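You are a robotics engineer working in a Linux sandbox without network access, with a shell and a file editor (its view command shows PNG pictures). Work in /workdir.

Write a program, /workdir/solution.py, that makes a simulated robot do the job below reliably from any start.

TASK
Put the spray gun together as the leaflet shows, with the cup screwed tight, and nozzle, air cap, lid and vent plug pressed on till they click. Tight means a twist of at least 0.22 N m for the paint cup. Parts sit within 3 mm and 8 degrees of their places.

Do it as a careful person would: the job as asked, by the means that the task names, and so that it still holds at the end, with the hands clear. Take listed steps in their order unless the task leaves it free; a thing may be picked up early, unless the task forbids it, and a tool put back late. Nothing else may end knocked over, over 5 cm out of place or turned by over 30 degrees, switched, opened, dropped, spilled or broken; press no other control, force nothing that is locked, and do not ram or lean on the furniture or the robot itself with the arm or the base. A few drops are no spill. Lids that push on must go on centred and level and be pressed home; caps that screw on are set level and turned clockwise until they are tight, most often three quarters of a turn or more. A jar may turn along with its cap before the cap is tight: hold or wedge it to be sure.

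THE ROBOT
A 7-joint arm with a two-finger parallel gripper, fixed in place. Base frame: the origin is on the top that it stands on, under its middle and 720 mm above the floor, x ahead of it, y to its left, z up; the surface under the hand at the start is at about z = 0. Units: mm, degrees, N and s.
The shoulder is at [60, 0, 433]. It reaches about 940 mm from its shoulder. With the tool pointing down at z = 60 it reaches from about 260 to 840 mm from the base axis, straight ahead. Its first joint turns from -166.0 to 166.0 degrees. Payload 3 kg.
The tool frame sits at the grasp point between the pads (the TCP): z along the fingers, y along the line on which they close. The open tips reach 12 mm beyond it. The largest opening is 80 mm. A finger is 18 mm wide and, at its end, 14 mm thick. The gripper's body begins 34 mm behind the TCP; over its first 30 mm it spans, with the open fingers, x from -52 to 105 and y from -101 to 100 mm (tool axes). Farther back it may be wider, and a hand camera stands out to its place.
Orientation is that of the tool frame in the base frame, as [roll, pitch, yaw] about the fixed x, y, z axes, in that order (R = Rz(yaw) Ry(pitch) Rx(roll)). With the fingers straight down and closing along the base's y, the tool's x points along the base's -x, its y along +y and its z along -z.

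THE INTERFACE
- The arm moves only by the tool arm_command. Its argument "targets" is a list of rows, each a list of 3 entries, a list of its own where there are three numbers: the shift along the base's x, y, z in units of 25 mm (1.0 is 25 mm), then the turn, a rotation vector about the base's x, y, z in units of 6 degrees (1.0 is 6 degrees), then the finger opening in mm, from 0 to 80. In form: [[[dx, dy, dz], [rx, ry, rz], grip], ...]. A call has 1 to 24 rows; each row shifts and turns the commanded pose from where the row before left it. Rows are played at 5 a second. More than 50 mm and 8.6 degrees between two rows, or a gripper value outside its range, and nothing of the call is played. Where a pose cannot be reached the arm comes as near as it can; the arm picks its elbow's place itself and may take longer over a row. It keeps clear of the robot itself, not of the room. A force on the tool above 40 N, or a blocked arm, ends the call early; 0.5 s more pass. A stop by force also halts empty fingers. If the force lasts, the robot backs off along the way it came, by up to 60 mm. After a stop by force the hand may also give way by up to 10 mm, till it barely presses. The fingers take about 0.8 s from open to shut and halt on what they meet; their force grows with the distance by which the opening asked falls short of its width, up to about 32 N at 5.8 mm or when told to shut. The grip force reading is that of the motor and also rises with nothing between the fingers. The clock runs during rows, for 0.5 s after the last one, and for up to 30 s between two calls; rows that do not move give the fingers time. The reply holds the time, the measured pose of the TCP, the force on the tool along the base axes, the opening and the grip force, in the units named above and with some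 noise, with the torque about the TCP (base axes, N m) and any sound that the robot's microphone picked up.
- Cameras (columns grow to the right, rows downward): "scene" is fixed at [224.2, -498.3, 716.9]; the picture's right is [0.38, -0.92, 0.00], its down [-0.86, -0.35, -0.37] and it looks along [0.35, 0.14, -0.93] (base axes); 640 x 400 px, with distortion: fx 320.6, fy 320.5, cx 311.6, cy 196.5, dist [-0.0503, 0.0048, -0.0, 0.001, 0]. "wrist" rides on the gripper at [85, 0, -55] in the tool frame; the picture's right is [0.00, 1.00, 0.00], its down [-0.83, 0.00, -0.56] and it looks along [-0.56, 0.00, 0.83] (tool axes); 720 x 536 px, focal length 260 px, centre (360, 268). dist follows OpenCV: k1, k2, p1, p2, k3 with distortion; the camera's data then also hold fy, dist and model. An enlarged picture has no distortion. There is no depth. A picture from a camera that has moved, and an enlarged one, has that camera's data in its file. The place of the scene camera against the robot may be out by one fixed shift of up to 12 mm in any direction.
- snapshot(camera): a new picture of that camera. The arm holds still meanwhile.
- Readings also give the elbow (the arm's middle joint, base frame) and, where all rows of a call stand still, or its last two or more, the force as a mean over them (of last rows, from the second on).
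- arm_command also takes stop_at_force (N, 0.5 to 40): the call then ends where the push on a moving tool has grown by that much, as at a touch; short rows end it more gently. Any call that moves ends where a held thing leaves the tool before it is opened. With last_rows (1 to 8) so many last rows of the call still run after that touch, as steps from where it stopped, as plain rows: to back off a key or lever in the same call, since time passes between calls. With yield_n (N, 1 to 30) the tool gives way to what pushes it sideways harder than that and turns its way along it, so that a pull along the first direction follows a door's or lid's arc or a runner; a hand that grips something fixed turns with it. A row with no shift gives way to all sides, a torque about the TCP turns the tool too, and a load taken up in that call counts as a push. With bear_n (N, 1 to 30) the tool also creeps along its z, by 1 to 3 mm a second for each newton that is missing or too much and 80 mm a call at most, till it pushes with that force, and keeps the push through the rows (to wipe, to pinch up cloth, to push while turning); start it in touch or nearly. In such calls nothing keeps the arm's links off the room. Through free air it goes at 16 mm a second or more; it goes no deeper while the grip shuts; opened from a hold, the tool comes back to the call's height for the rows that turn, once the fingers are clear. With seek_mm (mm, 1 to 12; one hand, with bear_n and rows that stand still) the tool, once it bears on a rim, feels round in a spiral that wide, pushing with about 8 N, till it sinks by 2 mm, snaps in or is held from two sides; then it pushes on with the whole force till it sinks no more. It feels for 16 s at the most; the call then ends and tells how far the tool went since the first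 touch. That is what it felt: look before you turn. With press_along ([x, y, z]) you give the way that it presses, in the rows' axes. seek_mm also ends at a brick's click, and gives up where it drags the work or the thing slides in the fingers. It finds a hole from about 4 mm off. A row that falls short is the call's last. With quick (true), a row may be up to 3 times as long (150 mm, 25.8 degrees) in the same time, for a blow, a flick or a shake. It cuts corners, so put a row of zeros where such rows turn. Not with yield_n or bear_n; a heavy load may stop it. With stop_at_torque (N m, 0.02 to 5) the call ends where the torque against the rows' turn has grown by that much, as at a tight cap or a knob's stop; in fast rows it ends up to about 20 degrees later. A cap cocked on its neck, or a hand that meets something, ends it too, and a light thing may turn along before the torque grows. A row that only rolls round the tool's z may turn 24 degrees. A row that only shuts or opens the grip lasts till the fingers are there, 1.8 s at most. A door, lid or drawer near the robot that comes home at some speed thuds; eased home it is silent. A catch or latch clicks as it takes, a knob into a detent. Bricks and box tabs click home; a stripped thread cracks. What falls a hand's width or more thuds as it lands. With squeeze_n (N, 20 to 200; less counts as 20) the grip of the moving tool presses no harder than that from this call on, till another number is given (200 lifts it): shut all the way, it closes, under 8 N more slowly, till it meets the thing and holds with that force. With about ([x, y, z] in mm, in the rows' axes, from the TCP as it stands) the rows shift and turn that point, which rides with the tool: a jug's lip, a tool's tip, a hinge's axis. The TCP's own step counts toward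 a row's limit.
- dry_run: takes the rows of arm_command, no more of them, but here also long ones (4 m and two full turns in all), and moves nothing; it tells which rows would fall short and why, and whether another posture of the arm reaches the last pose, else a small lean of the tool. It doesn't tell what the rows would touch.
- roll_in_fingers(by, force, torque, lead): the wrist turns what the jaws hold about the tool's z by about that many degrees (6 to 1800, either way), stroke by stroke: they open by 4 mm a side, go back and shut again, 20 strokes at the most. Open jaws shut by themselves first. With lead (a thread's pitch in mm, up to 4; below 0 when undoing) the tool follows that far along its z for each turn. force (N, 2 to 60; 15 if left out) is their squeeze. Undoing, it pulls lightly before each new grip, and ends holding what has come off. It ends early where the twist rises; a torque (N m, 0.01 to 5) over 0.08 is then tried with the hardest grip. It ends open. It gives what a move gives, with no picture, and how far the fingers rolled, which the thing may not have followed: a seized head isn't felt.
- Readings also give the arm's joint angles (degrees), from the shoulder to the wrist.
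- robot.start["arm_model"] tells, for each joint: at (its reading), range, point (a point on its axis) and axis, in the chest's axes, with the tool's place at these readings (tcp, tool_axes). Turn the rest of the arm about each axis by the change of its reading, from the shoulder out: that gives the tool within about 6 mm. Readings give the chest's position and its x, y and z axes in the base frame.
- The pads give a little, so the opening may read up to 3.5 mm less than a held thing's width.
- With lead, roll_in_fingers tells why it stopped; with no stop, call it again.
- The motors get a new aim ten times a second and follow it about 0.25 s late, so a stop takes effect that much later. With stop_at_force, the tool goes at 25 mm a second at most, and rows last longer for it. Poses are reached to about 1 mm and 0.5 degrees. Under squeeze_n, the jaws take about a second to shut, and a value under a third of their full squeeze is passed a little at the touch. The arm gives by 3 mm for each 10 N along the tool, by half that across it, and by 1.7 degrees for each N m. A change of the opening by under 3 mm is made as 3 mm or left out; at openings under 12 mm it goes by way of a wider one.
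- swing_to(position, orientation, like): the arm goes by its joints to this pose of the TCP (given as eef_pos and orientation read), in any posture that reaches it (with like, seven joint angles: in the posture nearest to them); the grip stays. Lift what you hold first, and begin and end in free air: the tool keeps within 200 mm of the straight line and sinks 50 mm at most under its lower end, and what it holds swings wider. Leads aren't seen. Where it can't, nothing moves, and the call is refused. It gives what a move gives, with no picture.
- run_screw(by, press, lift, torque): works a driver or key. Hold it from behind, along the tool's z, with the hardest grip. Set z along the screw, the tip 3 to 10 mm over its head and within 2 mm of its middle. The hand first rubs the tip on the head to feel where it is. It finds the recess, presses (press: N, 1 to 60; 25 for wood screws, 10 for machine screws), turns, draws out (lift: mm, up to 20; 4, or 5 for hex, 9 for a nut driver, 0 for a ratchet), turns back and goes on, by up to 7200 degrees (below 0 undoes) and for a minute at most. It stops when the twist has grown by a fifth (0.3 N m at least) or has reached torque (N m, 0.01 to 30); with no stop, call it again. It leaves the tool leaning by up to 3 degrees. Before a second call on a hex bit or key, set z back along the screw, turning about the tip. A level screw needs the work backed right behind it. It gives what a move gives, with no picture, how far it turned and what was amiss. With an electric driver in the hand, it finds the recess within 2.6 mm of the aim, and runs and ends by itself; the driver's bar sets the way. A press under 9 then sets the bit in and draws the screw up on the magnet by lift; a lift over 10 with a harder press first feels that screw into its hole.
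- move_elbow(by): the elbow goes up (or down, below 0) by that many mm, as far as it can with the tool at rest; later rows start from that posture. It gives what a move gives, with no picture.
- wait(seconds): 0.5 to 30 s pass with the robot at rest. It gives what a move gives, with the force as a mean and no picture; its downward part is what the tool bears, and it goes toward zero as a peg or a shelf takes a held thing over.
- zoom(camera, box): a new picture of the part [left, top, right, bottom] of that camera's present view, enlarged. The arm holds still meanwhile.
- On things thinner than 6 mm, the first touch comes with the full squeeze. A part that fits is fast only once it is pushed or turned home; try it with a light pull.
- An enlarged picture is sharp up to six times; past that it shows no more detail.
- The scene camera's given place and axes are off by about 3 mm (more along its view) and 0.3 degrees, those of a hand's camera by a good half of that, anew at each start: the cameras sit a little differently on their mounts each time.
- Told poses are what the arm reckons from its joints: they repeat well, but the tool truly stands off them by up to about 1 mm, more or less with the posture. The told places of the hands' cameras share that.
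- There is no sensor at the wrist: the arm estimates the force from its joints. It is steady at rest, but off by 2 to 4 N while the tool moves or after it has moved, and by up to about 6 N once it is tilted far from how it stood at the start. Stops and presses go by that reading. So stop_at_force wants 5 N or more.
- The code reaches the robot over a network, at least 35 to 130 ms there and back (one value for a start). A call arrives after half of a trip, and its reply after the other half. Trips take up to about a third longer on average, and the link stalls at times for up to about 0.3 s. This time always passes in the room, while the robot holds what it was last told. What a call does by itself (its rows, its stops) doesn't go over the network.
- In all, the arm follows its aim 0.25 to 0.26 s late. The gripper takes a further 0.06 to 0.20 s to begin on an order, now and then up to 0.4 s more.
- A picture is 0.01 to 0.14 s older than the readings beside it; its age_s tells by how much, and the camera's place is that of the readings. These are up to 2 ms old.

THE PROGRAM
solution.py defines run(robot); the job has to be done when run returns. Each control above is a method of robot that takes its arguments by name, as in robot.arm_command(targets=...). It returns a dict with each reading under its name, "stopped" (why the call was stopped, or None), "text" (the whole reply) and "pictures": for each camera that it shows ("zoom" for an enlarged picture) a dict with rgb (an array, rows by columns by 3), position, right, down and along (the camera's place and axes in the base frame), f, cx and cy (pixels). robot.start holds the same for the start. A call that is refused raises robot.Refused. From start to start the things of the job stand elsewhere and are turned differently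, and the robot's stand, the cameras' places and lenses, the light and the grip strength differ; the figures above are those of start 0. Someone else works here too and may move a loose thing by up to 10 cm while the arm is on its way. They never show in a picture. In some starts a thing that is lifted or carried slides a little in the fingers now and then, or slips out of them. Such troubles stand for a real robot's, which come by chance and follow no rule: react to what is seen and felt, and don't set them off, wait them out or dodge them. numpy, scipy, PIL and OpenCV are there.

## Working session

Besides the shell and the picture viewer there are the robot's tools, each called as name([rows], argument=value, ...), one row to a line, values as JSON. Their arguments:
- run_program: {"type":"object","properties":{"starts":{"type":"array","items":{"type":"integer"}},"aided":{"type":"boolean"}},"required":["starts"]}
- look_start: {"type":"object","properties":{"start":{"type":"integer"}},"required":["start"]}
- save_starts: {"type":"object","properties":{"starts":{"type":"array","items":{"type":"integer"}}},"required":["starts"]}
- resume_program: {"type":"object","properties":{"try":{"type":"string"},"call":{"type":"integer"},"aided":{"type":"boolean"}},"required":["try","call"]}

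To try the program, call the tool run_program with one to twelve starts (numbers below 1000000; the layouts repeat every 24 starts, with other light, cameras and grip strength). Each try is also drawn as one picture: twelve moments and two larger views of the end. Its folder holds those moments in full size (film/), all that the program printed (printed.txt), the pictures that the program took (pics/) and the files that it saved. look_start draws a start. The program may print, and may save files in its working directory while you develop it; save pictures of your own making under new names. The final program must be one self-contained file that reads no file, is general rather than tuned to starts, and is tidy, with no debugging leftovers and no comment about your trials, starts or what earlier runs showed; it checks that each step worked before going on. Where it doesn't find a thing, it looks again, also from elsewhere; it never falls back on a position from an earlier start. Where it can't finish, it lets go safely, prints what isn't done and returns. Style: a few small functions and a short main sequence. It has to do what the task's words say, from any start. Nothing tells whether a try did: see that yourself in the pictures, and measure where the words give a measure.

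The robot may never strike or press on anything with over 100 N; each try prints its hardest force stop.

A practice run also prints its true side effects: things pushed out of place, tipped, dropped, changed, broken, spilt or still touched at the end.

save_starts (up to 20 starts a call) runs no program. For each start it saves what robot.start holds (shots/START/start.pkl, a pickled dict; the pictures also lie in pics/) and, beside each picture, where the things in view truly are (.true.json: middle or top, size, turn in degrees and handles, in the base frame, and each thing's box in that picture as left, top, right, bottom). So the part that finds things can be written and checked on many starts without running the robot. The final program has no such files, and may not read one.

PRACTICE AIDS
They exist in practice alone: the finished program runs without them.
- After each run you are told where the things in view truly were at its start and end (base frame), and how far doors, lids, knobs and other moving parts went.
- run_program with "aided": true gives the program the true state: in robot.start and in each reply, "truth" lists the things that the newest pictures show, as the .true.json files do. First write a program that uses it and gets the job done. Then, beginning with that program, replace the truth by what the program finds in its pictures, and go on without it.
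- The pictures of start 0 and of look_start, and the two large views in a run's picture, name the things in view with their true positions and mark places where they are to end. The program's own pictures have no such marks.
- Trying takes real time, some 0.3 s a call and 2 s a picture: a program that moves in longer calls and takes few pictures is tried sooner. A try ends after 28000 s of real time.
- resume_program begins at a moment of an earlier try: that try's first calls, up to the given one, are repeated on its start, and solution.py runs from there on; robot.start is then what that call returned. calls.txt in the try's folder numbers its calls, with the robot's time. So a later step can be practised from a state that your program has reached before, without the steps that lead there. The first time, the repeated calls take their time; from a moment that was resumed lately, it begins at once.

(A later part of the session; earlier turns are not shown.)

```bash
cd /workdir; cat src/40_arm.py src/45_finding.py
```

```text
# ---------------------------------------------------------------- the arm

MOUNT = frame((85, 0, -55), (-0.5623, 0, 0.8269), Y)
LENS = (259.6, 360.0, 268.0)
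PICTURE_SIZE = np.array([720, 536])


def tool_for_view(target, look, up, distance):
    """The tool pose at which the hand camera sees the target in the part of its picture that the hand leaves free."""
    camera = frame(target - unit(look) * distance, look, np.cross(up, look)) @ spin(X, -10)
    return camera @ inverse(MOUNT)


class Arm:
    """Moves the robot and keeps its latest readings.

    part is what it holds, held that part's pose in the tool frame, offers how often it was brought to the gun so held.
    """

    def __init__(self, robot, room):
        self.robot, self.room = robot, room
        self.opening, self.heard, self.table_colour = 80.0, "", TABLE_COLOUR
        self.part, self.held, self.offers = None, None, 0
        self.read(robot.start)
        self.aim = self.pose
        self.told_mount = inverse(self.pose) @ Picture(robot.start["pictures"]["wrist"]).pose
        self.mount = self.told_mount

    def read(self, reply):
        self.pose = shift(reply["eef_pos"])
        self.pose[:3, :3] = Rotation.from_euler("xyz", reply["orientation"], degrees=True).as_matrix()
        self.posture = np.radians(reply["joint angles"])
        self.width = reply["gripper_width"]
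        self.force = np.array(reply["ft_force"], float)

    def call(self, control, **arguments):
        try:
            reply = getattr(self.robot, control)(**arguments)
        except self.robot.Refused as refusal:
            raise NoWay(f"{control} was refused: {refusal}") from None
        self.heard += "".join(line for line in reply.get("text", "").splitlines() if line.startswith("heard"))
        if "eef_pos" in reply:
            self.read(reply)
        if reply.get("stopped") or control in ("swing_to", "roll_in_fingers"):
            self.aim = self.pose
        if self.part and (self.width < 3 or "left the tool" in (reply.get("stopped") or "")):
            self.part = None
            raise Trouble("it is not in the fingers")
        return reply

    def balls(self):
        return np.vstack([hand_balls(self.width), self.part.balls(self.held)]) if self.part else hand_balls(self.width)

    def play(self, rows, **options):
        """Play rows of any number; gives the reason if they were stopped."""
        for first in range(0, len(rows), 24):
            stopped = self.call("arm_command", targets=rows[first:first + 24], **options)["stopped"]
            if stopped:
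                return stopped
        return None

    def trace(self, poses, **options):
        """Move the arm's aim through poses, a row for each."""
        steps = [difference(a, b) for a, b in zip([self.aim, *poses], poses)]
        self.aim = poses[-1]
        return self.play([[(move / 25).tolist(), (turn / 6).tolist(), self.opening] for move, turn in steps], **options)

    def line(self, pose, step=25.0, turn=7.0, **options):
        """Move the arm's aim straight to a pose, by at most step mm and turn degrees a row."""
        return self.trace(in_steps(self.aim, pose, step, turn), **options)

    def move(self, pose, step=25.0, **options):
        """Move straight to a pose through what should be free air."""
        for allowed in (2.5, 6.0):
            stopped = self.line(pose, step, **options)
            if stopped:
                raise Trouble("a move was stopped: " + stopped)
            if norm(self.pose[:3, 3] - pose[:3, 3]) < allowed:
                return
            self.aim = self.pose
        raise Trouble("a move fell short")

    def settle(self, pose):
        """Bring the tool exactly to a pose close by, in free air."""
        for _ in range(4):
            move, rotation = difference(self.pose, pose)
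            if norm(move) < 0.3 and norm(rotation) < 0.4:
                break
            self.line(moved(self.aim, 0.7 * move, 0.7 * rotation), step=2.0, turn=2.0)

    def rest(self, count=1, **options):
        return self.play([[[0, 0, 0], [0, 0, 0], self.opening]] * count, **options)

    def push(self, direction, force, most=17.9):
        """Go on slowly along a direction till the push has grown by that force; tells whether it did."""
        return bool(self.line(shift(most * unit(direction)) @ self.aim, step=max(0.75, most / 23.9), stop_at_force=force))

    def bear(self, direction, force, rows=3, **options):
        """Creep along a direction till the tool pushes with that force."""
        self.rest(rows, bear_n=force, press_along=unit(direction).tolist(), **options)
        self.aim = self.pose

    def grip(self, opening):
        if opening != self.opening:
            self.opening = float(opening)
            self.rest()

    def swing(self, start, goal, splits=5):
        """Swing by the joints from one posture to another; in halves if the swing is wide or the robot refuses it."""
        axes, origins = link_frames(goal[None])
        try:
            if not is_gentle(start, goal):
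                raise NoWay("a swing is too wide")
            reply = self.call("swing_to", position=origins[6][0].tolist(), like=np.degrees(goal).tolist(),
                              orientation=Rotation.from_matrix(axes[6][0]).as_euler("xyz", degrees=True).tolist())
        except NoWay:
            if not splits:
                raise
            self.swing(start, (start + goal) / 2, splits - 1)
            self.swing((start + goal) / 2, goal, splits - 1)
            return
        if reply["stopped"]:
            raise Trouble("a swing was stopped: " + reply["stopped"])

    def travel(self, pose, posture):
        """Swing to a tool pose, in this posture, round all obstacles."""
        path = self.room.route(self.posture, posture, self.balls())
        if path is None:
            raise NoWay("no free path")
        for start, goal in zip(path, path[1:]):
            self.swing(start, goal)
        if norm(self.pose[:3, 3] - pose[:3, 3]) > 5:
            raise NoWay("a swing fell short")

    def choose(self, options, balls=None, effort=40):
        """Of (cost, poses) options, the index and the first posture of the cheapest that the arm can follow."""
        balls = self.balls() if balls is None else balls
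        found = []
        for index in np.argsort([cost for cost, _ in options]):
            cost, poses = options[index]
            if found and (cost > min(found)[0] or len(found) >= effort):
                break
            postures, _, costs = self.room.postures_along(poses, balls)
            if len(postures):
                costs = cost + costs + 0.1 * norm(postures - self.posture)
                found.append((costs.min(), index, postures[np.argmin(costs)]))
        return sorted(found)

    def go_to_best(self, options):
        """Travel to the first pose of the best option that works; gives that option's index."""
        problem = NoWay("out of reach")
        for _, index, posture in self.choose(options)[:4]:
            try:
                self.travel(options[index][1][0], posture)
                return index
            except NoWay as trouble:
                problem = trouble
        raise problem

    def carry_to_best(self, options):
        """Like go_to_best, but slowly and low over the table if the arm can, since a part may slip."""
        balls, turns, found = self.balls(), [], []
        for index, (cost, poses) in enumerate(options):
            short = difference(self.pose, poses[0])[1]
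            turns += [(cost + norm(turn) / 150, index, turn) for turn in (short, short - 360 * unit(short)) if norm(turn) < 250]
        for cost, index, turn in sorted(turns, key=lambda choice: choice[0])[:24]:
            if found and cost > min(found)[0] - 0.5:
                break
            way = self.room.low_way(self.pose, options[index][1][0], turn, balls)
            ends = self.room.postures_along(way, balls, self.posture[None])[1] if way else []
            costs = self.room.postures_along(options[index][1], balls, ends)[2] if len(ends) else []
            found += [(cost + end_cost, len(found), index, way) for end_cost in costs]
        if found:
            *_, index, way = min(found)
            if self.trace(way[1:]):
                raise Trouble("it was stopped on its way")
            poses = options[index][1]
            if norm(self.pose[:3, 3] - poses[0][:3, 3]) < 5 and len(self.room.postures_along(poses, balls, self.posture[None])[0]):
                return index
        return self.go_to_best(options)

    def picture(self, points=None):
        """A picture of the hand camera at rest, enlarged so that it just holds the points."""
        self.rest()
        if points is None:
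            picture = Picture(self.call("snapshot", camera="wrist")["pictures"]["wrist"])
        else:
            seen = local(self.pose @ self.mount, points)
            pixels = np.clip(LENS[0] * seen[:, :2] / np.maximum(seen[:, 2:], 20) + LENS[1:], 0, PICTURE_SIZE)
            size = PICTURE_SIZE * np.clip(((np.ptp(pixels, axis=0) + 12) / PICTURE_SIZE).max(), 1 / 6, 1)
            corner = np.clip((pixels.min(0) + pixels.max(0) - size) / 2, 0, PICTURE_SIZE - size)
            area = np.concatenate([corner, corner + size]).round().astype(int).tolist()
            picture = Picture(self.call("zoom", camera="wrist", box=area)["pictures"]["zoom"])
        picture.tool = picture.pose @ inverse(self.told_mount)
        picture.pose = picture.tool @ self.mount
        picture.opening, picture.table_colour = self.width, self.table_colour
        return picture


# ---------------------------------------------------------------- finding things in pictures

# The shades of each thing. A shade obeys rules that weigh (redness, blueness, lightness, 1) against the table.
COLOURS = {
    "gun": [[(-3, 3, 0, -2.2), (0, 6, 0, -2.2)]],
    "leaflet": [[(0, 16, -2.5, -1.2), (0, 0, 4, 3.6)]],
    "nozzle": [[(0, -8, 1.8, -3.0), (-16, -8, 0, -0.2), (7, 1.8, 0, 1.0)]],
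    "air cap": [[(4, 2, 0, -3.2)]],
    "strainer": [[(0, -6, 0, -2.4), (-9, -3, 0, -0.6), (6, 0, 0, 1.2)]],
    "seal": [[(-8, 0, 0, -1.6), (3.3, -10, 0, 0.6)]],
    "cup": [[(0, 18, -3.5, -1.3), (0, 0, 3, 2.7), (6, 0, 0, 2.0)]],
    "sieve": [[(10, 5, 0, -1.6), (-4, 0, 0, 6.0)], [(0, -12, 3.5, -2.8), (12, 2.5, 0, -0.8)]],
    "lid": [[(0, 9, -2, -1.6), (0, 0, -4, -2.2), (5, 0, 0, 1.7), (-5, 0, 0, 2.2)]],
    "vent plug": [[(-8, 0, 0, -2.0), (-3.3, 10, 0, -0.4), (0, -8, 0, 3.6)]]}
Sighting = namedtuple("Sighting", "score pose share", defaults=[0.0])


def coloured(picture, part, shape, pose):
    """The share of a part's visible surface that has its colour in the picture."""
    points = shape.lathes[0].surface(part.radius / 6)
    points = carry(pose, points[shape.in_sight(points, local(pose, picture.eye))])
    columns, rows = picture.project(points[picture.shows(points)]).astype(int).T
    return (picture.likeness(COLOURS[part.name])[rows, columns] > 0).sum() / max(len(rows), 1)


def overlap(picture, part, pose, covers):
    """How well the area that a part fills at a pose agrees with the patch of its colour, from 0 to 1."""
    distance = norm(part.middle(pose) - picture.eye)
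    shrink = max(1.0, picture.f * part.size / 20 / distance)
    seen = picture.likeness(COLOURS[part.name], shrink) > 0
    pixels = picture.project(carry(pose, part.cloud))
    columns, rows = np.minimum((pixels[picture.holds(pixels)] + 0.5) / shrink, np.array(seen.shape[::-1]) - 1).astype(int).T
    inside = np.zeros(seen.shape, np.uint8)
    inside[rows, columns] = 1
    inside = cv2.morphologyEx(inside, cv2.MORPH_CLOSE, np.ones((3, 3), np.uint8))
    rows, columns = np.nonzero(cv2.dilate(inside, np.ones((13, 13), np.uint8)))
    rays = picture.rays((np.column_stack([columns, rows]) + 0.5) * shrink - 0.5)
    free = ~picture.hidden(picture.eye + distance * rays, covers)
    inside, seen = inside[rows, columns][free] > 0, seen[rows, columns][free]
    return (inside & seen).sum() / max((inside | seen).sum(), 1)


def sighting(picture, part, guess, slack, reach, covers, doubt=0.0, **options):
    """A part fitted to a picture from a guess, scored by its edges and its colour, less the doubt about the guess."""
    pose, share = fit(part.shape, guess, [picture], slack, reach, covers, **options)
    return Sighting(share + 0.5 * overlap(picture, part, pose, covers) - doubt, pose, share)


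def best(sightings):
    return max(sightings, key=lambda seen: seen.score)


def match_outline(likeness, pixels):
    """Slide the area that the pixels fill over a likeness map; gives the best agreement and the shift to it."""
    rim, slide = 3, 12
    corner = pixels.min(0).round().astype(int) - rim
    spots = pixels.round().astype(int) - corner
    inside = np.zeros(spots.max(0)[::-1] + rim + 1, np.uint8)
    inside[spots[:, 1], spots[:, 0]] = 1
    inside = cv2.morphologyEx(inside, cv2.MORPH_CLOSE, np.ones((2, 2), np.uint8), anchor=(0, 0))
    around = cv2.dilate(inside, np.ones((2 * rim - 1, 2 * rim - 1), np.uint8)) - inside
    template = (0.55 * inside / inside.sum() - 0.45 * around / around.sum()).astype(np.float32)
    move = np.array([[1, 0, slide - corner[0]], [0, 1, slide - corner[1]]], float)
    window = cv2.warpAffine(likeness, move, np.array(inside.shape[::-1]) + 2 * slide)
    _, score, _, where = cv2.minMaxLoc(cv2.matchTemplate(window, template, cv2.TM_CCORR))
    return score, np.array(where) - slide


def colour_matches(picture, name, cloud, size, poses, height_at, free, shrink):
    """Lay a thing in the given poses over the patches of its colour; for each patch, its best sightings.

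    cloud is its coloured surface, size its rough radius; height_at gives the height of what it would rest on.
    """
    likeness = picture.likeness(COLOURS[name], shrink)
    likeness *= cv2.resize(free.astype(np.float32), likeness.shape[::-1], interpolation=cv2.INTER_AREA)
    patches = cv2.GaussianBlur(np.maximum(likeness, 0), (0, 0), 6)
    rows, columns = np.nonzero((patches == cv2.dilate(patches, np.ones((15, 15)))) & (patches > 0.07))
    found = []
    for k in np.argsort(-patches[rows, columns])[:7]:
        patch, matches = (np.array([columns[k], rows[k]]) + 0.5) * shrink - 0.5, []
        for pose in poses:
            points = carry(pose, cloud)
            middle = points.mean(0)
            offset = picture.at_height(patch, height_at(patch, middle[2]) + middle[2]) - middle
            if not 3 < picture.f * size / norm(offset + middle - picture.eye) / shrink < 40:
                break
            score, slid = match_outline(likeness, (picture.project(points + offset) + 0.5) / shrink - 0.5)
            pixel = patch + slid * shrink
            offset = picture.at_height(pixel, height_at(pixel, middle[2]) + middle[2]) - middle
            matches.append(Sighting(score, shift(offset) @ pose))
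        found.append(sorted(matches, key=lambda match: -match.score))
    return sorted((matches for matches in found if matches), key=lambda matches: -matches[0].score)


def pixel_grid(picture, step=4):
    columns, rows = np.meshgrid(*(np.arange(step / 2, size, step) for size in picture.rgb.shape[1::-1]))
    return np.dstack([columns, rows])


def gun_sightings(picture):
    """The places and headings at which the gun may stand in a picture, the likeliest first."""
    handle = carry(shift((-56, 0, 120)) @ spin(Y, 14), grid(np.arange(-13, 14, 2), (-10, 0, 10), np.arange(-90, 0, 2)))
    cloud = np.vstack([lathe.surface(2.0) for lathe in GUN.lathes] + [handle])
    cloud = cloud[(cloud[:, 0] > -78) & (cloud[:, 0] < 38) & (cloud[:, 2] < 147)]
    pixels = pixel_grid(picture)
    free = picture.rays(pixels)[..., 2] < -0.25
    shrink = max(1.0, picture.f / norm(picture.at_height(np.array(picture.rgb.shape[1::-1]) / 2, 110) - picture.eye) / 0.5)
    poses = [spin(Z, angle) for angle in range(0, 360, 10)]
    return colour_matches(picture, "gun", cloud, 30, poses, lambda pixel, height: 0.0, free, shrink)


def alike(one, other):
    return (abs(one[2, 2] - other[2, 2]) < 0.01 and angle_between(one[:3, 0], other[:3, 0]) < 40)


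def confirmed(matches, shape, picture, slack, reach, covers=()):
    """The sighting that does best when its colour match is joined by a fit of its edges."""
    tried = []
    for match in matches:
        if match.score > matches[0].score - 0.15 and len(tried) < 9 and not any(alike(match.pose, other.pose) for other in tried):
            tried.append(match)
    fitted = [(match.score, *fit(shape, match.pose, [picture], slack, reach, covers)) for match in tried]
    return best(Sighting((score + 2 * share) / 3, pose, share) for score, pose, share in fitted)


def with_horns(picture, pose):
    """The pose of the air cap, rolled about its axis to where the picture shows its horns; None if it doesn't."""
    def agreement(roll):
        _, offsets, strengths, scales = edge_evidence(picture, HORNS, pose @ spin(Z, roll), 1.0, ())
        near = np.exp(-0.5 * (offsets / np.hypot(0.35, 0.6 / scales)[:, None]) ** 2)
        return (strengths * near).max(1).sum() / max(len(scales), 80)

    rough = max(range(-90, 90, 5), key=agreement)
    roll = max(range(rough - 4, rough + 5), key=agreement)
    return pose @ spin(Z, roll) if agreement(roll) > 0.4 else None


def part_sightings(picture, part, bench, covers):
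    """The poses in which a part may lie on the bench in a picture, the likeliest first."""
    pixels = pixel_grid(picture)
    points = picture.at_height(pixels, 35.0).reshape(-1, 3)
    free = (bench.on_table(points) & ~picture.hidden(points, covers)).reshape(pixels.shape[:2])
    if not free.any():
        return []
    shrink = max(1.0, picture.f * part.size / np.median(norm(points[free.ravel()] - picture.eye)) / 11)
    poses = [spin(Z, angle) @ part.lying(tilt) for tilt in part.tilts for angle in range(0, 360 if tilt % 180 else 1, 15)]

    def height_at(pixel, middle):
        return next(z for z in (26, 18, 5, 0) if bench.height_under(picture.at_height(pixel, z + middle)) >= z)

    found = colour_matches(picture, part.name, part.cloud[::2], part.size, poses, height_at, free, shrink)
    found = [confirmed(matches, part.shape, picture, (3, 3, 0.5, 2, 2, 8), 0.3 * part.size, covers)
             for matches in found[:3] if matches[0].score > 0.3]
    return sorted(found, key=lambda seen: -seen.score)


LEAFLET_SLOPE = spin(X, -27)


def find_leaflet(picture, gun):
    """The pose of the middle of the leaflet's foot, from its white edges against the table, and how well they match."""
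    pixels = pixel_grid(picture)
    free = ~picture.hidden(picture.at_height(pixels, 0.0).reshape(-1, 3)).reshape(pixels.shape[:2])
    likeness = picture.likeness(COLOURS["leaflet"]) * cv2.resize(free.astype(np.float32), picture.rgb.shape[1::-1])
    edge = np.vstack([grid(np.linspace(-200, 200, 24), [0], [4]), grid([-210, 210], [0], np.linspace(15, 150, 8))])
    inward = np.where(edge[:, 2:] < 5, Z, -np.sign(edge[:, :1]) * X)
    points = carry(LEAFLET_SLOPE, np.array([edge + 6 * inward, edge - 7 * inward]))
    spots = grid(np.arange(-200, 201, 6), np.arange(60, 330, 4), [0])
    found = []
    for angle in range(-24, 25, 2):
        placed = carry(gun, spots[:, None, None] + carry(spin(Z, angle), points))
        pixels = picture.project(placed).reshape(len(spots), -1, 2).astype(np.float32)
        inside, outside = np.split(cv2.remap(likeness, pixels, None, cv2.INTER_LINEAR), 2, axis=1)
        scores = (inside - outside).mean(1) / 2
        found.append(Sighting(scores.max(), gun @ shift(spots[scores.argmax()]) @ spin(Z, angle)))
    return best(found)
```

```bash
cd /workdir; cat src/50_planning.py
```

```text
# ---------------------------------------------------------------- choosing how to take and set a part

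BACK_OFF = 42.0
LIFT = 14.0
STAND_OFF = 35.0

# The poses in which a part may be let go, the direction from which it comes, and from how far it is guided.
Goal = namedtuple("Goal", "poses out depth is_seat")
Plan = namedtuple("Plan", "cost tool opening posture held")


def tilt_cost(pose):
    return (angle_between(pose[..., :3, 2], -Z) / 75) ** 2


def backed(tool, distance):
    return tool @ shift((0, 0, -distance))


def hovering(tool):
    return shift(LIFT * Z) @ backed(tool, BACK_OFF)


def least_gaps(room, ways, part, opening, width):
    """For each way (ways, poses, 4, 4), the least clearance of the fingers and of the hand's body along it."""
    fingers = np.vstack([hand_balls(opening)[len(HAND_BALLS):], hand_balls(width)[len(HAND_BALLS):]])
    return [room.tool_gap(ways.reshape(-1, 4, 4), balls, [part.name]).reshape(len(ways), -1).min(1)
            for balls in (fingers, HAND_BALLS)]


def seat_goal(part, seat):
    poses = [seat @ upright(part.seat.proud) @ spin(Z, roll) for roll in part.rolls]
    return Goal(np.array(poses), seat[:3, 2], part.seat.clear, True)


def remoteness(points):
    """How far points lie outside the ring round the robot where it works best."""
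    return np.maximum(0, np.abs(norm((points - SHOULDER)[:, :2]) - 490) - 110)


def table_goal(room, bench, part, tilt, near):
    """The goal of letting a part go at this tilt on an open spot of the table, near a point."""
    spots = carry(bench.gun, grid(np.arange(-420, 421, 20), np.arange(-280, 121, 20), [0]))
    space = gap_to(room.blocks(["table", part.name]), (spots + 30 * Z)[:, None], np.zeros(1), far=150.0)
    space -= remoteness(spots) + norm(spots - near) / 10
    spot = spots[np.argmax(space)]
    poses = [shift(spot + Z) @ spin(Z, yaw) @ part.lying(tilt) @ spin(Z, roll) for yaw in range(0, 360, 30) for roll in (0, 180)]
    return Goal(np.array(poses), Z, 0.0, False)


def ways_to_set(room, part, goal, held, least=0.2):
    """Options (cost, poses) for bringing a held part to its goal and taking the hand away."""
    tools = goal.poses @ inverse(held)
    out = [shift(goal.out * distance) @ tools for distance in np.linspace(goal.depth + STAND_OFF, 0, 5)]
    back = [backed(tools, distance) for distance in (12, 28, BACK_OFF)]
    fingers, body = least_gaps(room, np.stack(out + back, 1), part, part.width + 8, part.width)
    costs = tilt_cost(tools) + np.maximum(0, 1 - fingers / 2) + 2 * np.maximum(0, 1 - body / 10)
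    return [(costs[k], [out[0][k], out[2][k], tools[k], back[-1][k]])
            for k in np.flatnonzero((fingers > least) & (body > least + 2))]


def ways_to_take(room, part, pose, gripped, grasps, for_seat):
    """Of grasps that differ only by a shift, those that are free, as (cost, tool pose, opening).

    The part lies at pose, and the closing fingers bring it to the pose gripped.
    """
    helds = np.array([grasp.held for grasp in grasps])
    tools, skin = gripped @ inverse(helds), carry(pose, part.skin)
    tips = grid([-9, 9], [-part.width / 2 - 17, part.width / 2 + 17], [-7, 12], [1]).T
    good = (tools @ tips)[:, 2].min(1) > skin[:, 2].min() + 0.6
    if for_seat:
        good &= (inverse(helds) @ tips)[:, 2].min(1) > part.band[0] - part.seat.proud
    picked = []
    for k in np.flatnonzero(good):
        if len(picked) < 14 and (norm(helds[picked, :3, 3] - helds[k, :3, 3]) > max(2, part.length / 12)).all():
            picked.append(k)
    picked = [k for k, gap in zip(picked, room.tool_gap(tools[picked], HAND_BALLS, [part.name])) if gap > 2]
    if not picked:
        return []
    tools, costs = tools[picked], np.array([grasps[k].cost for k in picked])
    between = local(tools[0], skin)
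    width = max(part.width, 2 * np.abs(between[(np.abs(between[:, 0]) < 12) & (between[:, 2] < 13), 1]).max(initial=0))
    ways = np.stack([backed(tools, distance) for distance in (0, 5, 10, 16, 24, 33)] + [shift(LIFT * Z) @ tools, hovering(tools)], 1)
    hand = hand_balls(width + 1.5)
    centres = np.einsum("nwij,kj->nwki", ways[:, :6, :3, :3], hand[:, :3]) + ways[:, :6, None, :3, 3]
    own = gap_to(part.blocks(pose), centres.reshape(len(tools), -1, 3), np.tile(hand[:, 3], 6), far=1.0)
    carried = np.array([room.tool_gap(way[-2:], part.balls(helds[k]), [part.name]).min() for k, way in zip(picked, ways)])
    resting = min(0, gap_to(room.blocks([part.name]), skin[None], np.zeros(len(skin)))[0])
    found = []
    for opening, extra in ((min(80.0, width + 12), 0.0), (width + 5, 1.0)):
        fingers, body = least_gaps(room, ways, part, opening, part.width)
        beside = least_gaps(room, shift(3 * Z) @ ways[:, :4], part, opening, part.width)[0]
        total = (costs + extra + np.maximum(0, 1 - fingers / 1.5) + 3 * np.maximum(0, 1 - beside / 3.5)
                 + 3 * np.maximum(0, 1 - body / 12))
        free = (fingers > 0.5) & (body > 1) & (own > 0.5) & (carried > resting - 1) & (width < 75)
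        found += [(total[k], tools[k], opening) for k in np.flatnonzero(free)]
    return sorted(found, key=lambda way: way[0])


def within_reach(tool):
    wrist = local(tool, SHOULDER) + WRIST_TO_TCP[2] * Z
    return np.hypot(norm(wrist[:2]) + WRIST_TO_TCP[0], wrist[2]) < norm(UPPER_ARM) + norm(FOREARM) + 12


def attitudes(part, pose, loose):
    """(cost, lean, gripped pose) for each way of setting the hand over a part, the likeliest first.

    With loose, the fingers may also come down askew or off centre, and turn or push the part as they shut.
    """
    standing = abs(pose[2, 2]) > 0.99
    level = pose if standing else frame(pose[:3, 3], pose[:3, 2], np.cross(Z, pose[:3, 2]))
    poses = [(0.0, level @ spin(Z, roll)) for roll in range(0, 360, 10 if standing else 5)]
    if loose:
        middle = carry(pose, Z * sum(part.band[:2]) / 2)
        askew = [(abs(skew) / 20, shift(middle) @ spin(Z, skew) @ shift(-middle) @ level @ spin(Z, roll))
                 for skew in range(-90, 91, 15) for roll in (0, 180)]
        poses += [(cost + abs(offset) / 6, turned @ shift(offset * X))
                  for cost, turned in (poses if standing else askew) for offset in (0, -15, 15, -28, 28) if cost or offset]
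    found = []
    for lean, grasps in part.grasps.items():
        release = inverse(grasps[0].held)
        for cost, gripped in poses:
            tool = gripped @ release
            if tool[2, 2] < -0.2 and abs(tool[2, 1]) < 0.7 and within_reach(tool):
                found.append((cost + abs(lean - part.leans[0]) / 40 + tilt_cost(tool) + 3 * abs(tool[2, 1]), lean, gripped))
    return sorted(found, key=lambda attitude: attitude[0])


def plan_taking(arm, part, pose, goal, loose=False):
    """The best ways to take a part so that it can also be brought to the goal."""
    plans, setting, failures, enough = [], {}, Counter(), np.inf
    for base, lean, gripped in attitudes(part, pose, loose):
        if base > enough:
            break
        if failures[lean] > (40 if part is CAP else 8) or goal.is_seat and lean > part.leans[1]:
            continue
        for cost, tool, opening in ways_to_take(arm.room, part, pose, gripped, part.grasps[lean], goal.is_seat)[:3]:
            held = inverse(tool) @ (pose if part is CAP and goal.is_seat else gripped)
            key = tuple(np.round(held[:3] * [10, 10, 10, 0.3]).ravel())
            if key not in setting:
                set_down = arm.choose(ways_to_set(arm.room, part, goal, held), hand_balls(part.width), effort=3)
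                setting[key] = set_down[0][0] if set_down else np.inf
            if np.isinf(setting[key]):
                failures[lean] += 1
                continue
            for total, _, posture in arm.choose([(base + cost, [hovering(tool), backed(tool, 20), tool])], hand_balls(80)):
                plans.append(Plan(total + setting[key], tool, opening, posture, held))
                enough = min(enough, total - min(cost, 3.5) - 0.2 + (setting[key] if part is CAP else 0))
            break
    return sorted(plans, key=lambda plan: plan.cost)


DOWNWARD = np.array([spin(X, 180) @ spin(Z, turn) @ spin(Y, tilt)
                     for turn, tilt in grid(range(0, 360, 15), (-28, -15, 0, 15, 28, 35, 42, 50))])


def openness(room, part, middle):
    """How much room the hand and the fingers have round a part whose middle is at that point."""
    tools = shift(middle + 8 * Z) @ DOWNWARD[::3]
    gaps = np.where([within_reach(tool) for tool in tools], room.tool_gap(tools, HAND_BALLS[::-2], [part.name]), -50)
    beside = gap_to(room.blocks(["table", part.name]), middle[None, None], np.array([part.radius]), far=20.0)[0]
    return 3 * np.log(np.exp(gaps / 12).mean()) + beside / 10


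def open_runs(room, part, pose):
    """The free shifts of a part along the table, with what each gains in openness, the best first."""
    blocks, skin, runs = room.blocks(["table", part.name]), carry(pose, part.skin) + Z, []
    before = openness(room, part, part.middle(pose))
    for bearing in range(0, 360, 15):
        moves = np.arange(0, 121, 10)[:, None] * heading(bearing)
        gaps = gap_to(blocks, skin + moves[:, None], np.zeros(len(skin)))
        runs += [(openness(room, part, part.middle(pose) + moves[k]) - before - k / 20, moves[k])
                 for k in (3, 5, 8, 12) if gaps[:k + 1].min() > min(0, gaps[0]) - 2]
    return sorted((run for run in runs if run[0] > 0), key=itemgetter(0), reverse=True)


def ways_to_push(room, part, pose, move, opening, side):
    """Options (cost, poses) for pushing a part along the table with the finger on that side, or with both (side 0)."""
    way, skin, hand = unit(move), carry(pose, part.skin), hand_balls(opening)
    starts, across = frame(0 * Z, Z, way) @ DOWNWARD, np.cross(Z, way)
    tips = hand[(hand[:, 3] == 0) & (side * hand[:, 1] >= 0), :3] @ starts[:, :3, :3].transpose(0, 2, 1)
    heights = skin[:, 2].min() + 0.6 * min(17.0, part.width, np.ptp(skin[:, 2])) - tips[..., 2].min(1)
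    low = tips[..., 2] + heights[:, None] < max(skin[:, 2].max(), skin[:, 2].min() + 8)
    behind = (skin @ way).min() - 3 - np.where(low, tips @ way, -np.inf).max(1)
    aside = (part.middle(pose) - np.average(tips, 1, np.dstack([low] * 3))) @ across
    starts[:, :3, 3] = np.column_stack([behind, aside, heights]) @ [way, across, Z]
    costs = tilt_cost(starts) + 3 * (starts[:, :3, 2] @ way) ** 2 + 2 * np.abs(starts[:, :3, 1] @ way * (starts[:, :3, 1] @ across))
    offsets = (0, -4, 4) if side else (0, -5, 5, -10, 10)
    starts = np.concatenate([shift(offset * across) @ starts for offset in offsets])
    costs = np.concatenate([costs + abs(offset) / 12 + abs(side) / 2 for offset in offsets])
    ways = np.stack([backed(starts, distance) for distance in (BACK_OFF, 20, 8)]
                    + [shift(share * move) @ starts for share in (0, 0.25, 0.5, 0.75, 1)] + [backed(shift(move) @ starts, BACK_OFF)], 1)
    for step, balls in ((3, hand[::7]), (7, hand[::7]), (3, hand), (2, hand), (1, hand)):
        free = room.tool_gap(ways[:, step], balls, [part.name] * (step > 3)) > 0.5
        ways, costs = ways[free], costs[free]
    ways, costs = ways[np.argsort(costs)[:80]], np.sort(costs)[:80]
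    if not len(ways):
        return []
    fingers, body = least_gaps(room, ways, part, opening, opening)
    costs += np.maximum(0, 1 - fingers / 2) + 3 * np.maximum(0, 1 - body / 12)
    return [(costs[k], list(ways[k, [0, 3, 5, 7, 8]])) for k in np.argsort(costs) if fingers[k] > 0.7 and body[k] > 2][:25]


def plan_pushing(arm, part, pose):
    """The best ways to push a part to where it can be taken, as (cost, opening, poses)."""
    found = []
    for gain, move in open_runs(arm.room, part, pose):
        if found and -2 * gain > min(found, key=itemgetter(0))[0] - 1:
            break
        for opening, side in ((0, 0), (80, 1), (80, -1)):
            options = ways_to_push(arm.room, part, pose, move, opening, side)
            found += [(cost - 2 * gain, opening, options[k][1]) for cost, k, _ in arm.choose(options, hand_balls(opening), 2)]
    return sorted(found, key=itemgetter(0))
```

```bash
cd /workdir; cat src/60_looking.py
```

```text
# ---------------------------------------------------------------- looking at the work

GOOD_FIT = 0.5
SLIP_TURNS = (0, -15, 15, -35, 35)


class Job:
    """The arm, and what is known of the work: the poses of the loose parts and of those on the gun."""

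    def __init__(self, robot):
        self.room = Room(robot.start["pictures"]["scene"]["position"])
        self.arm = Arm(robot, self.room)
        self.bench = None
        self.loose, self.mounted = {}, {}

    def seat(self, part):
        return self.bench.gun @ part.seat.pose

    def forget(self, part):
        for known in (self.loose, self.mounted):
            known.pop(part, None)
        self.room.things.pop(part.name, None)

    def note(self, part, pose, known):
        self.forget(part)
        known[part] = pose
        self.room.things[part.name] = part.blocks(pose)

    def covers(self, *without):
        """The blocks that can hide things on the table."""
        return self.room.blocks(["table", "fixtures", "wall", *(part.name for part in [*self.loose, *without])])

    def assembly(self, without):
        """The lathes of the gun and of the parts on it, in the gun's frame."""
        return GUN.lathes + [lathe.at(inverse(self.bench.gun) @ pose) for part, pose in self.mounted.items()
                             if part is not without for lathe in part.shape.lathes]


def go_to_view(arm, points, distance, covers=(), weights=None, tilt=0.0, axis=Z):
    """Bring the hand camera to where it sees the points from about that tilt off the axis, with little in the way."""
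    target, options = (points.min(0) + points.max(0)) / 2, []
    for slant, side in [(0, 0)] + [(slant, side) for slant in (15, 30, 45, 60) for side in range(0, 360, 30)]:
        look = carry(spin(heading(side), slant), -Z)
        hidden = np.average(shadowed(target - look * distance, points, covers), weights=weights)
        cost = abs(angle_between(-look, axis) - tilt) / (15 if tilt < 45 else 5) + 12 * hidden
        options += [(cost, [tool_for_view(target, look, heading(up), distance)]) for up in range(0, 360, 30)]
    gaps = arm.room.tool_gap(np.array([poses[0] for _, poses in options]), arm.balls())
    arm.go_to_best([option for option, gap in zip(options, gaps) if gap > 12])


def calibrate_camera(arm):
    """Find how the hand camera really sits on the tool, from the finger pads."""
    for _ in range(3):
        mount, share = mount_from_pads(arm.picture(carry(arm.pose, grid([-9, 9], [-56, 56], [-8, 12]))))
        if share > 0.6:
            arm.mount = mount
            return
        arm.line(arm.pose @ spin(Z, 25))


def find_gun(arm):
    """The rough pose of the gun: glimpsed from afar, and confirmed from above."""
    pictures = [Picture(shot) for shot in arm.robot.start["pictures"].values()]
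    for bearing in (0, 50, -50, 100, -100, 0):
        glimpses = sorted((matches[0] for picture in pictures for matches in gun_sightings(picture)), key=lambda seen: -seen.score)
        for glimpse in [seen for seen in glimpses if seen.score > 0.15 and norm(seen.pose[:3, 3]) < 950][:3]:
            around = glimpse.pose[:3, 3] + grid([-130, 130], [-130, 130], [110])
            go_to_view(arm, around, 330)
            picture = arm.picture(around)
            found = [confirmed(matches, GUN, picture, (5, 5, 0.5, 0.05, 0.05, 6), 7) for matches in gun_sightings(picture)[:3]]
            if found and max(seen.share for seen in found) > 0.45:
                return max(found, key=lambda seen: seen.share).pose
        go_to_view(arm, 480 * heading(bearing)[None], 560)
        pictures = [arm.picture(), Picture(arm.call("snapshot", camera="scene")["pictures"]["scene"])]
    raise Trouble("the gun was not found")


def measure_gun(job):
    """Measure the gun closely, from three sides of one place above it."""
    arm, gun, pictures = job.arm, job.bench.gun, []
    above = frame(carry(gun, 215 * Z), -Z, gun[:3, 0])
    options = [(abs(start) % 90 / 45, [above @ spin(Z, start + turn) for turn in range(-90, 91, 30)]) for start in range(0, 360, 45)]
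    options = [option for option in options if job.room.tool_gap(np.array(option[1]), arm.balls()).min() > 10]
    for pose in options[arm.go_to_best(options)][1][::3]:
        arm.move(pose, turn=20)
        pictures.append(arm.picture(carry(gun, grid([-100, 50], [-18, 18], [110, 162]))))
    gun, share = fit(GUN, gun, pictures, (3, 3, 2, 0.05, 0.05, 2), 4)
    if share < 0.45:
        raise Trouble("the gun could not be measured")
    job.bench = Bench(job.room, gun)


def measure_leaflet(job):
    """Take the colour of the table, and find the leaflet, which stands somewhere behind the gun."""
    arm, gun = job.arm, job.bench.gun
    job.room.things["leaflet"] = [box(gun @ shift((0, 90, 0)) @ spin(X, -27), (-330, 0, 0), (330, 200, 305))]
    table = carry(gun, grid(np.arange(-450, 450, 15), np.arange(-280, 120, 15), [0]))
    for tilt in (0, 25, 40):
        go_to_view(arm, carry(gun, grid([-250, 0, 250], [-100, 200], [0])), 520, tilt=tilt)
        picture = arm.picture()
        columns, rows = picture.project(table[picture.shows(table, STAND)]).astype(int).T
        arm.table_colour = picture.table_colour = np.median(picture.rgb[rows, columns], 0)
        leaflet = find_leaflet(picture, gun)
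        if leaflet.score > 0.3:
            job.room.things["leaflet"] = leaflet_blocks(leaflet.pose)
            return


def is_another(job, part, pose, eye):
    """Whether what looks like this part at a pose is one of the other parts that are known to lie there."""
    sight = unit(part.middle(pose) - eye)
    return any(norm(np.cross(sight, other.middle(there) - eye)) < 0.8 * max(other.size, part.size)
               for other, there in job.loose.items() if other is not part)


def identify(job, picture, parts):
    """Note those of the parts that a picture shows; what looks like two of them goes to the better match."""
    found = [(seen, part) for part in parts for seen in part_sightings(picture, part, job.bench, job.covers())]
    for seen, part in sorted(found, key=lambda pair: -pair[0].score):
        if seen.score > 0.42 and part not in job.loose and not is_another(job, part, seen.pose, picture.eye):
            seen = seen if seen.score > 0.64 else look_closely(job, part, seen.pose)
            if seen:
                job.note(part, seen.pose, job.loose)


def look_closely(job, part, pose):
    """Look for a part round a pose, from near by and from more than one side if need be."""
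    for tilt in (10, 40):
        go_to_view(job.arm, carry(pose, part.skin), 200, job.covers(part), tilt=tilt)
        seen = best_sighting(job, part, job.arm.picture(part.corners(pose, 25)))
        if seen.score > 0.56:
            return seen
    return None


def best_sighting(job, part, picture):
    found = part_sightings(picture, part, job.bench, job.covers(part))
    return best([seen for seen in found if not is_another(job, part, seen.pose, picture.eye)] + [Sighting(0.0, BASE)])


def survey(job, parts):
    """Look over the table, the likeliest stretches first, till the parts are found."""
    plan = grid(np.arange(-630, 661, 30), np.arange(-370, 421, 30), [12])
    spots = carry(job.bench.gun, plan)
    worth = np.where((np.abs(plan[:, 0]) < 470) & (plan[:, 1] > -290) & (plan[:, 1] < 200), 1.0, 0.1)
    if len(parts) == 1:
        worth += 8 * (norm((spots - job.arm.pose[:3, 3])[:, :2]) < 150)
    worth *= ~shadowed(carry(job.bench.gun, (0, -100, 500)), spots, job.room.things["leaflet"] + STAND[1:])
    nearby = norm(spots[:, None] - spots) < 230
    for _ in range(16):
        missing = [part for part in parts if part not in job.loose]
        if not missing:
            return
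        near = nearby[np.argmax(nearby @ worth)]
        try:
            go_to_view(job.arm, spots[near], 440, job.covers(), worth[near] ** 2)
            picture = job.arm.picture(spots[near])
            worth[picture.shows(spots, job.covers())] *= 0.1
            identify(job, picture, missing)
        except Trouble as trouble:
            print("A view was left out:", trouble)
        worth[near] *= 0.7


def grounded(part, pose, height, eye):
    """The pose, moved along the line of sight till the part's lowest point is at that height."""
    sight = part.middle(pose) - eye
    return shift(sight / sight[2] * (height - carry(pose, part.skin)[:, 2].min())) @ pose


def leaning_too(picture, part, pose, covers):
    """The best fit near a pose, which may also be that the part leans on something."""
    middle, height = part.middle(pose), carry(pose, part.skin)[:, 2].min()
    found = [sighting(picture, part, pose, (2, 2, 0.3, 1, 1, 4), 3.5, covers)]
    for tilt, side in grid((12, 26), range(0, 360, 45)):
        guess = grounded(part, shift(middle) @ spin(heading(side), tilt) @ shift(-middle) @ pose, height, picture.eye)
        seen = sighting(picture, part, guess, (2, 2, 0.5, 6, 6, 6), 3.5, covers, doubt=0.08)
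        found.append(seen._replace(pose=grounded(part, seen.pose, height, picture.eye)))
    return best(found)


def look_before_taking(job, part):
    """Bring the pose of a loose part up to date, with the hand right over it."""
    pose = job.loose[part]
    for margin in (8, 45):
        picture = job.arm.picture(part.corners(pose, margin))
        seen, afresh = leaning_too(picture, part, pose, job.covers(part)), best_sighting(job, part, picture)
        if afresh.score > 0.4:
            afresh = leaning_too(picture, part, afresh.pose, job.covers(part))
            seen = afresh if afresh.score > seen.score + 0.04 else seen
        if seen.share > 0.55:
            rolled = with_horns(picture, seen.pose) if part is CAP else None
            job.note(part, seen.pose if rolled is None else rolled, job.loose)
            return
    job.forget(part)
    raise Trouble("it is no longer where it was")


def slipped(arm, turn, slide):
    """The pose of the part in the hand if it has turned between the pads, and slid along and across its axis."""
    low, high, _ = arm.part.band
    pivot = carry(arm.held, Z * np.clip(local(arm.held, PAD_MIDDLE)[2], low + 2, high - 2))
    along = arm.held[:3, 2]
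    return arm.pose @ shift(pivot + slide @ np.array([along, np.cross(Y, along)])) @ spin(Y, turn) @ shift(-pivot) @ arm.held


def look_in_hand(job):
    """Measure how the part sits in the fingers; tells whether it could be made out."""
    arm, part = job.arm, job.arm.part
    pose = arm.pose @ arm.held
    picture = arm.picture(part.corners(pose, 6))
    options = dict(covers=job.room.things["gun"], size_doubt=0.1 / part.radius, axes=arm.pose)
    seen = sighting(picture, part, pose, (1, 0.5, 1, 1, 6, 1), 2.5, **options)
    doubt = 0.06 if seen.share > GOOD_FIT and norm(part.middle(seen.pose) - part.middle(pose)) < 1.5 else -0.03
    guesses = [slipped(arm, turn, slide) for turn in SLIP_TURNS for slide in ((0, 0), (5, 0), (-5, 0), (0, 5), (0, -5))]
    seen = best([seen] + [sighting(picture, part, guess, (3, 1, 3, 3, 10, 3), 3.5, doubt=doubt, **options)
                          for guess in guesses + [seen.pose]])
    if seen.share < 0.4:
        return False
    rolled = with_horns(picture, seen.pose) if part is CAP else seen.pose
    arm.held = inverse(arm.pose) @ (seen.pose if rolled is None else rolled)
    return rolled is not None


def look_at_seat(job, part):
    """The seat of a part as the hand camera sees it from where it is, and the picture that shows it."""
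    arm, gun, seat = job.arm, job.bench.gun, job.seat(part)
    picture = arm.picture(carry(seat, grid([-30, 30], [-30, 30], [-30, part.length + 10])))
    covers = part.blocks(arm.pose @ arm.held if arm.part else job.mounted.get(part, seat))
    aside = 0.3 + angle_between(arm.pose[:3, 2], -Z) / 120
    shape = Shape(job.assembly(part), blocks=GUN.blocks)
    seen, share = fit(shape, gun, [picture], (aside, aside, 0.8, 0.03, 0.03, 0.1), 2.2, covers)
    return (seen @ part.seat.pose if share > 0.3 else seat), picture


def look_on_gun(job, part):
    """The pose of a part on the gun, relative to its seat, or None if it is not seen there."""
    arm = job.arm
    seat, picture = look_at_seat(job, part)
    expected = local(seat, (arm.pose @ arm.held)[:3, 3])[2] if arm.part else 0.0

    def fitted(guess, doubt, *arguments, **options):
        screens = [lathe.at(inverse(guess) @ seat @ inverse(part.seat.pose)) for lathe in job.assembly(part)]
        shape = Shape(part.shape.lathes, screens=screens)
        pose, share = fit(shape, guess, [picture], *arguments, **options)
        return share - doubt, pose, shape

    found = [fitted(seat @ upright(proud), 0.005 * abs(proud - expected), (0.4, 0.4, 2, 3, 3, 4), 2.2, axes=seat)
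             for proud in np.arange(0, part.seat.meets + 1, 3)]
    share, pose, shape = max(found, key=itemgetter(0))
    if arm.part:
        found = [fitted(slipped(arm, turn, (slide, 0)), 0.06 + 0.01 * slide, (1, 0.7, 1, 2, 8, 2), 3, axes=arm.pose)
                 for turn in SLIP_TURNS for slide in (0, 3, 6)]
    elif share < 0.68:
        found = [fitted(seat @ upright(proud) @ spin(heading(side), tilt), 0.06, (1.5, 1.5, 2, 7, 7, 4), 3, axes=seat)
                 for proud, tilt in ((part.seat.meets - 3, 13), (part.seat.meets, 26)) for side in range(0, 360, 45)]
    least = overlap(picture, part, pose, ()) - 0.02
    found = [other for other in found if other[0] > share and overlap(picture, part, other[1], ()) > least]
    share, pose, shape = max(found, key=itemgetter(0), default=(share, pose, shape))
    colour = coloured(picture, part, shape, pose)
    rolled = with_horns(picture, pose) if part is CAP else None
    if share > 0.55 and colour > 0.1 or share > 0.35 and (colour > 0.5 or arm.part):
        return inverse(seat) @ (pose if rolled is None else rolled)
    return None


def inspect(job, part, afresh=False):
    """Look from near by and from the side for a part on the gun, and note where it is; tells whether it is there."""
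    arm, seat = job.arm, job.seat(part)
    sight = carry(arm.pose, arm.mount[:3, 3]) - part.middle(seat)
    if afresh or norm(sight) > 220 or not 35 < angle_between(sight, seat[:3, 2]) < 75 or arm.opening < 80:
        arm.grip(80)
        go_to_view(arm, part.middle(seat)[None], 170, tilt=60 if afresh else 50, axis=seat[:3, 2])
    seen = look_on_gun(job, part)
    if seen is None:
        job.forget(part)
    else:
        job.note(part, seat @ seen, job.mounted)
    return seen is not None
```

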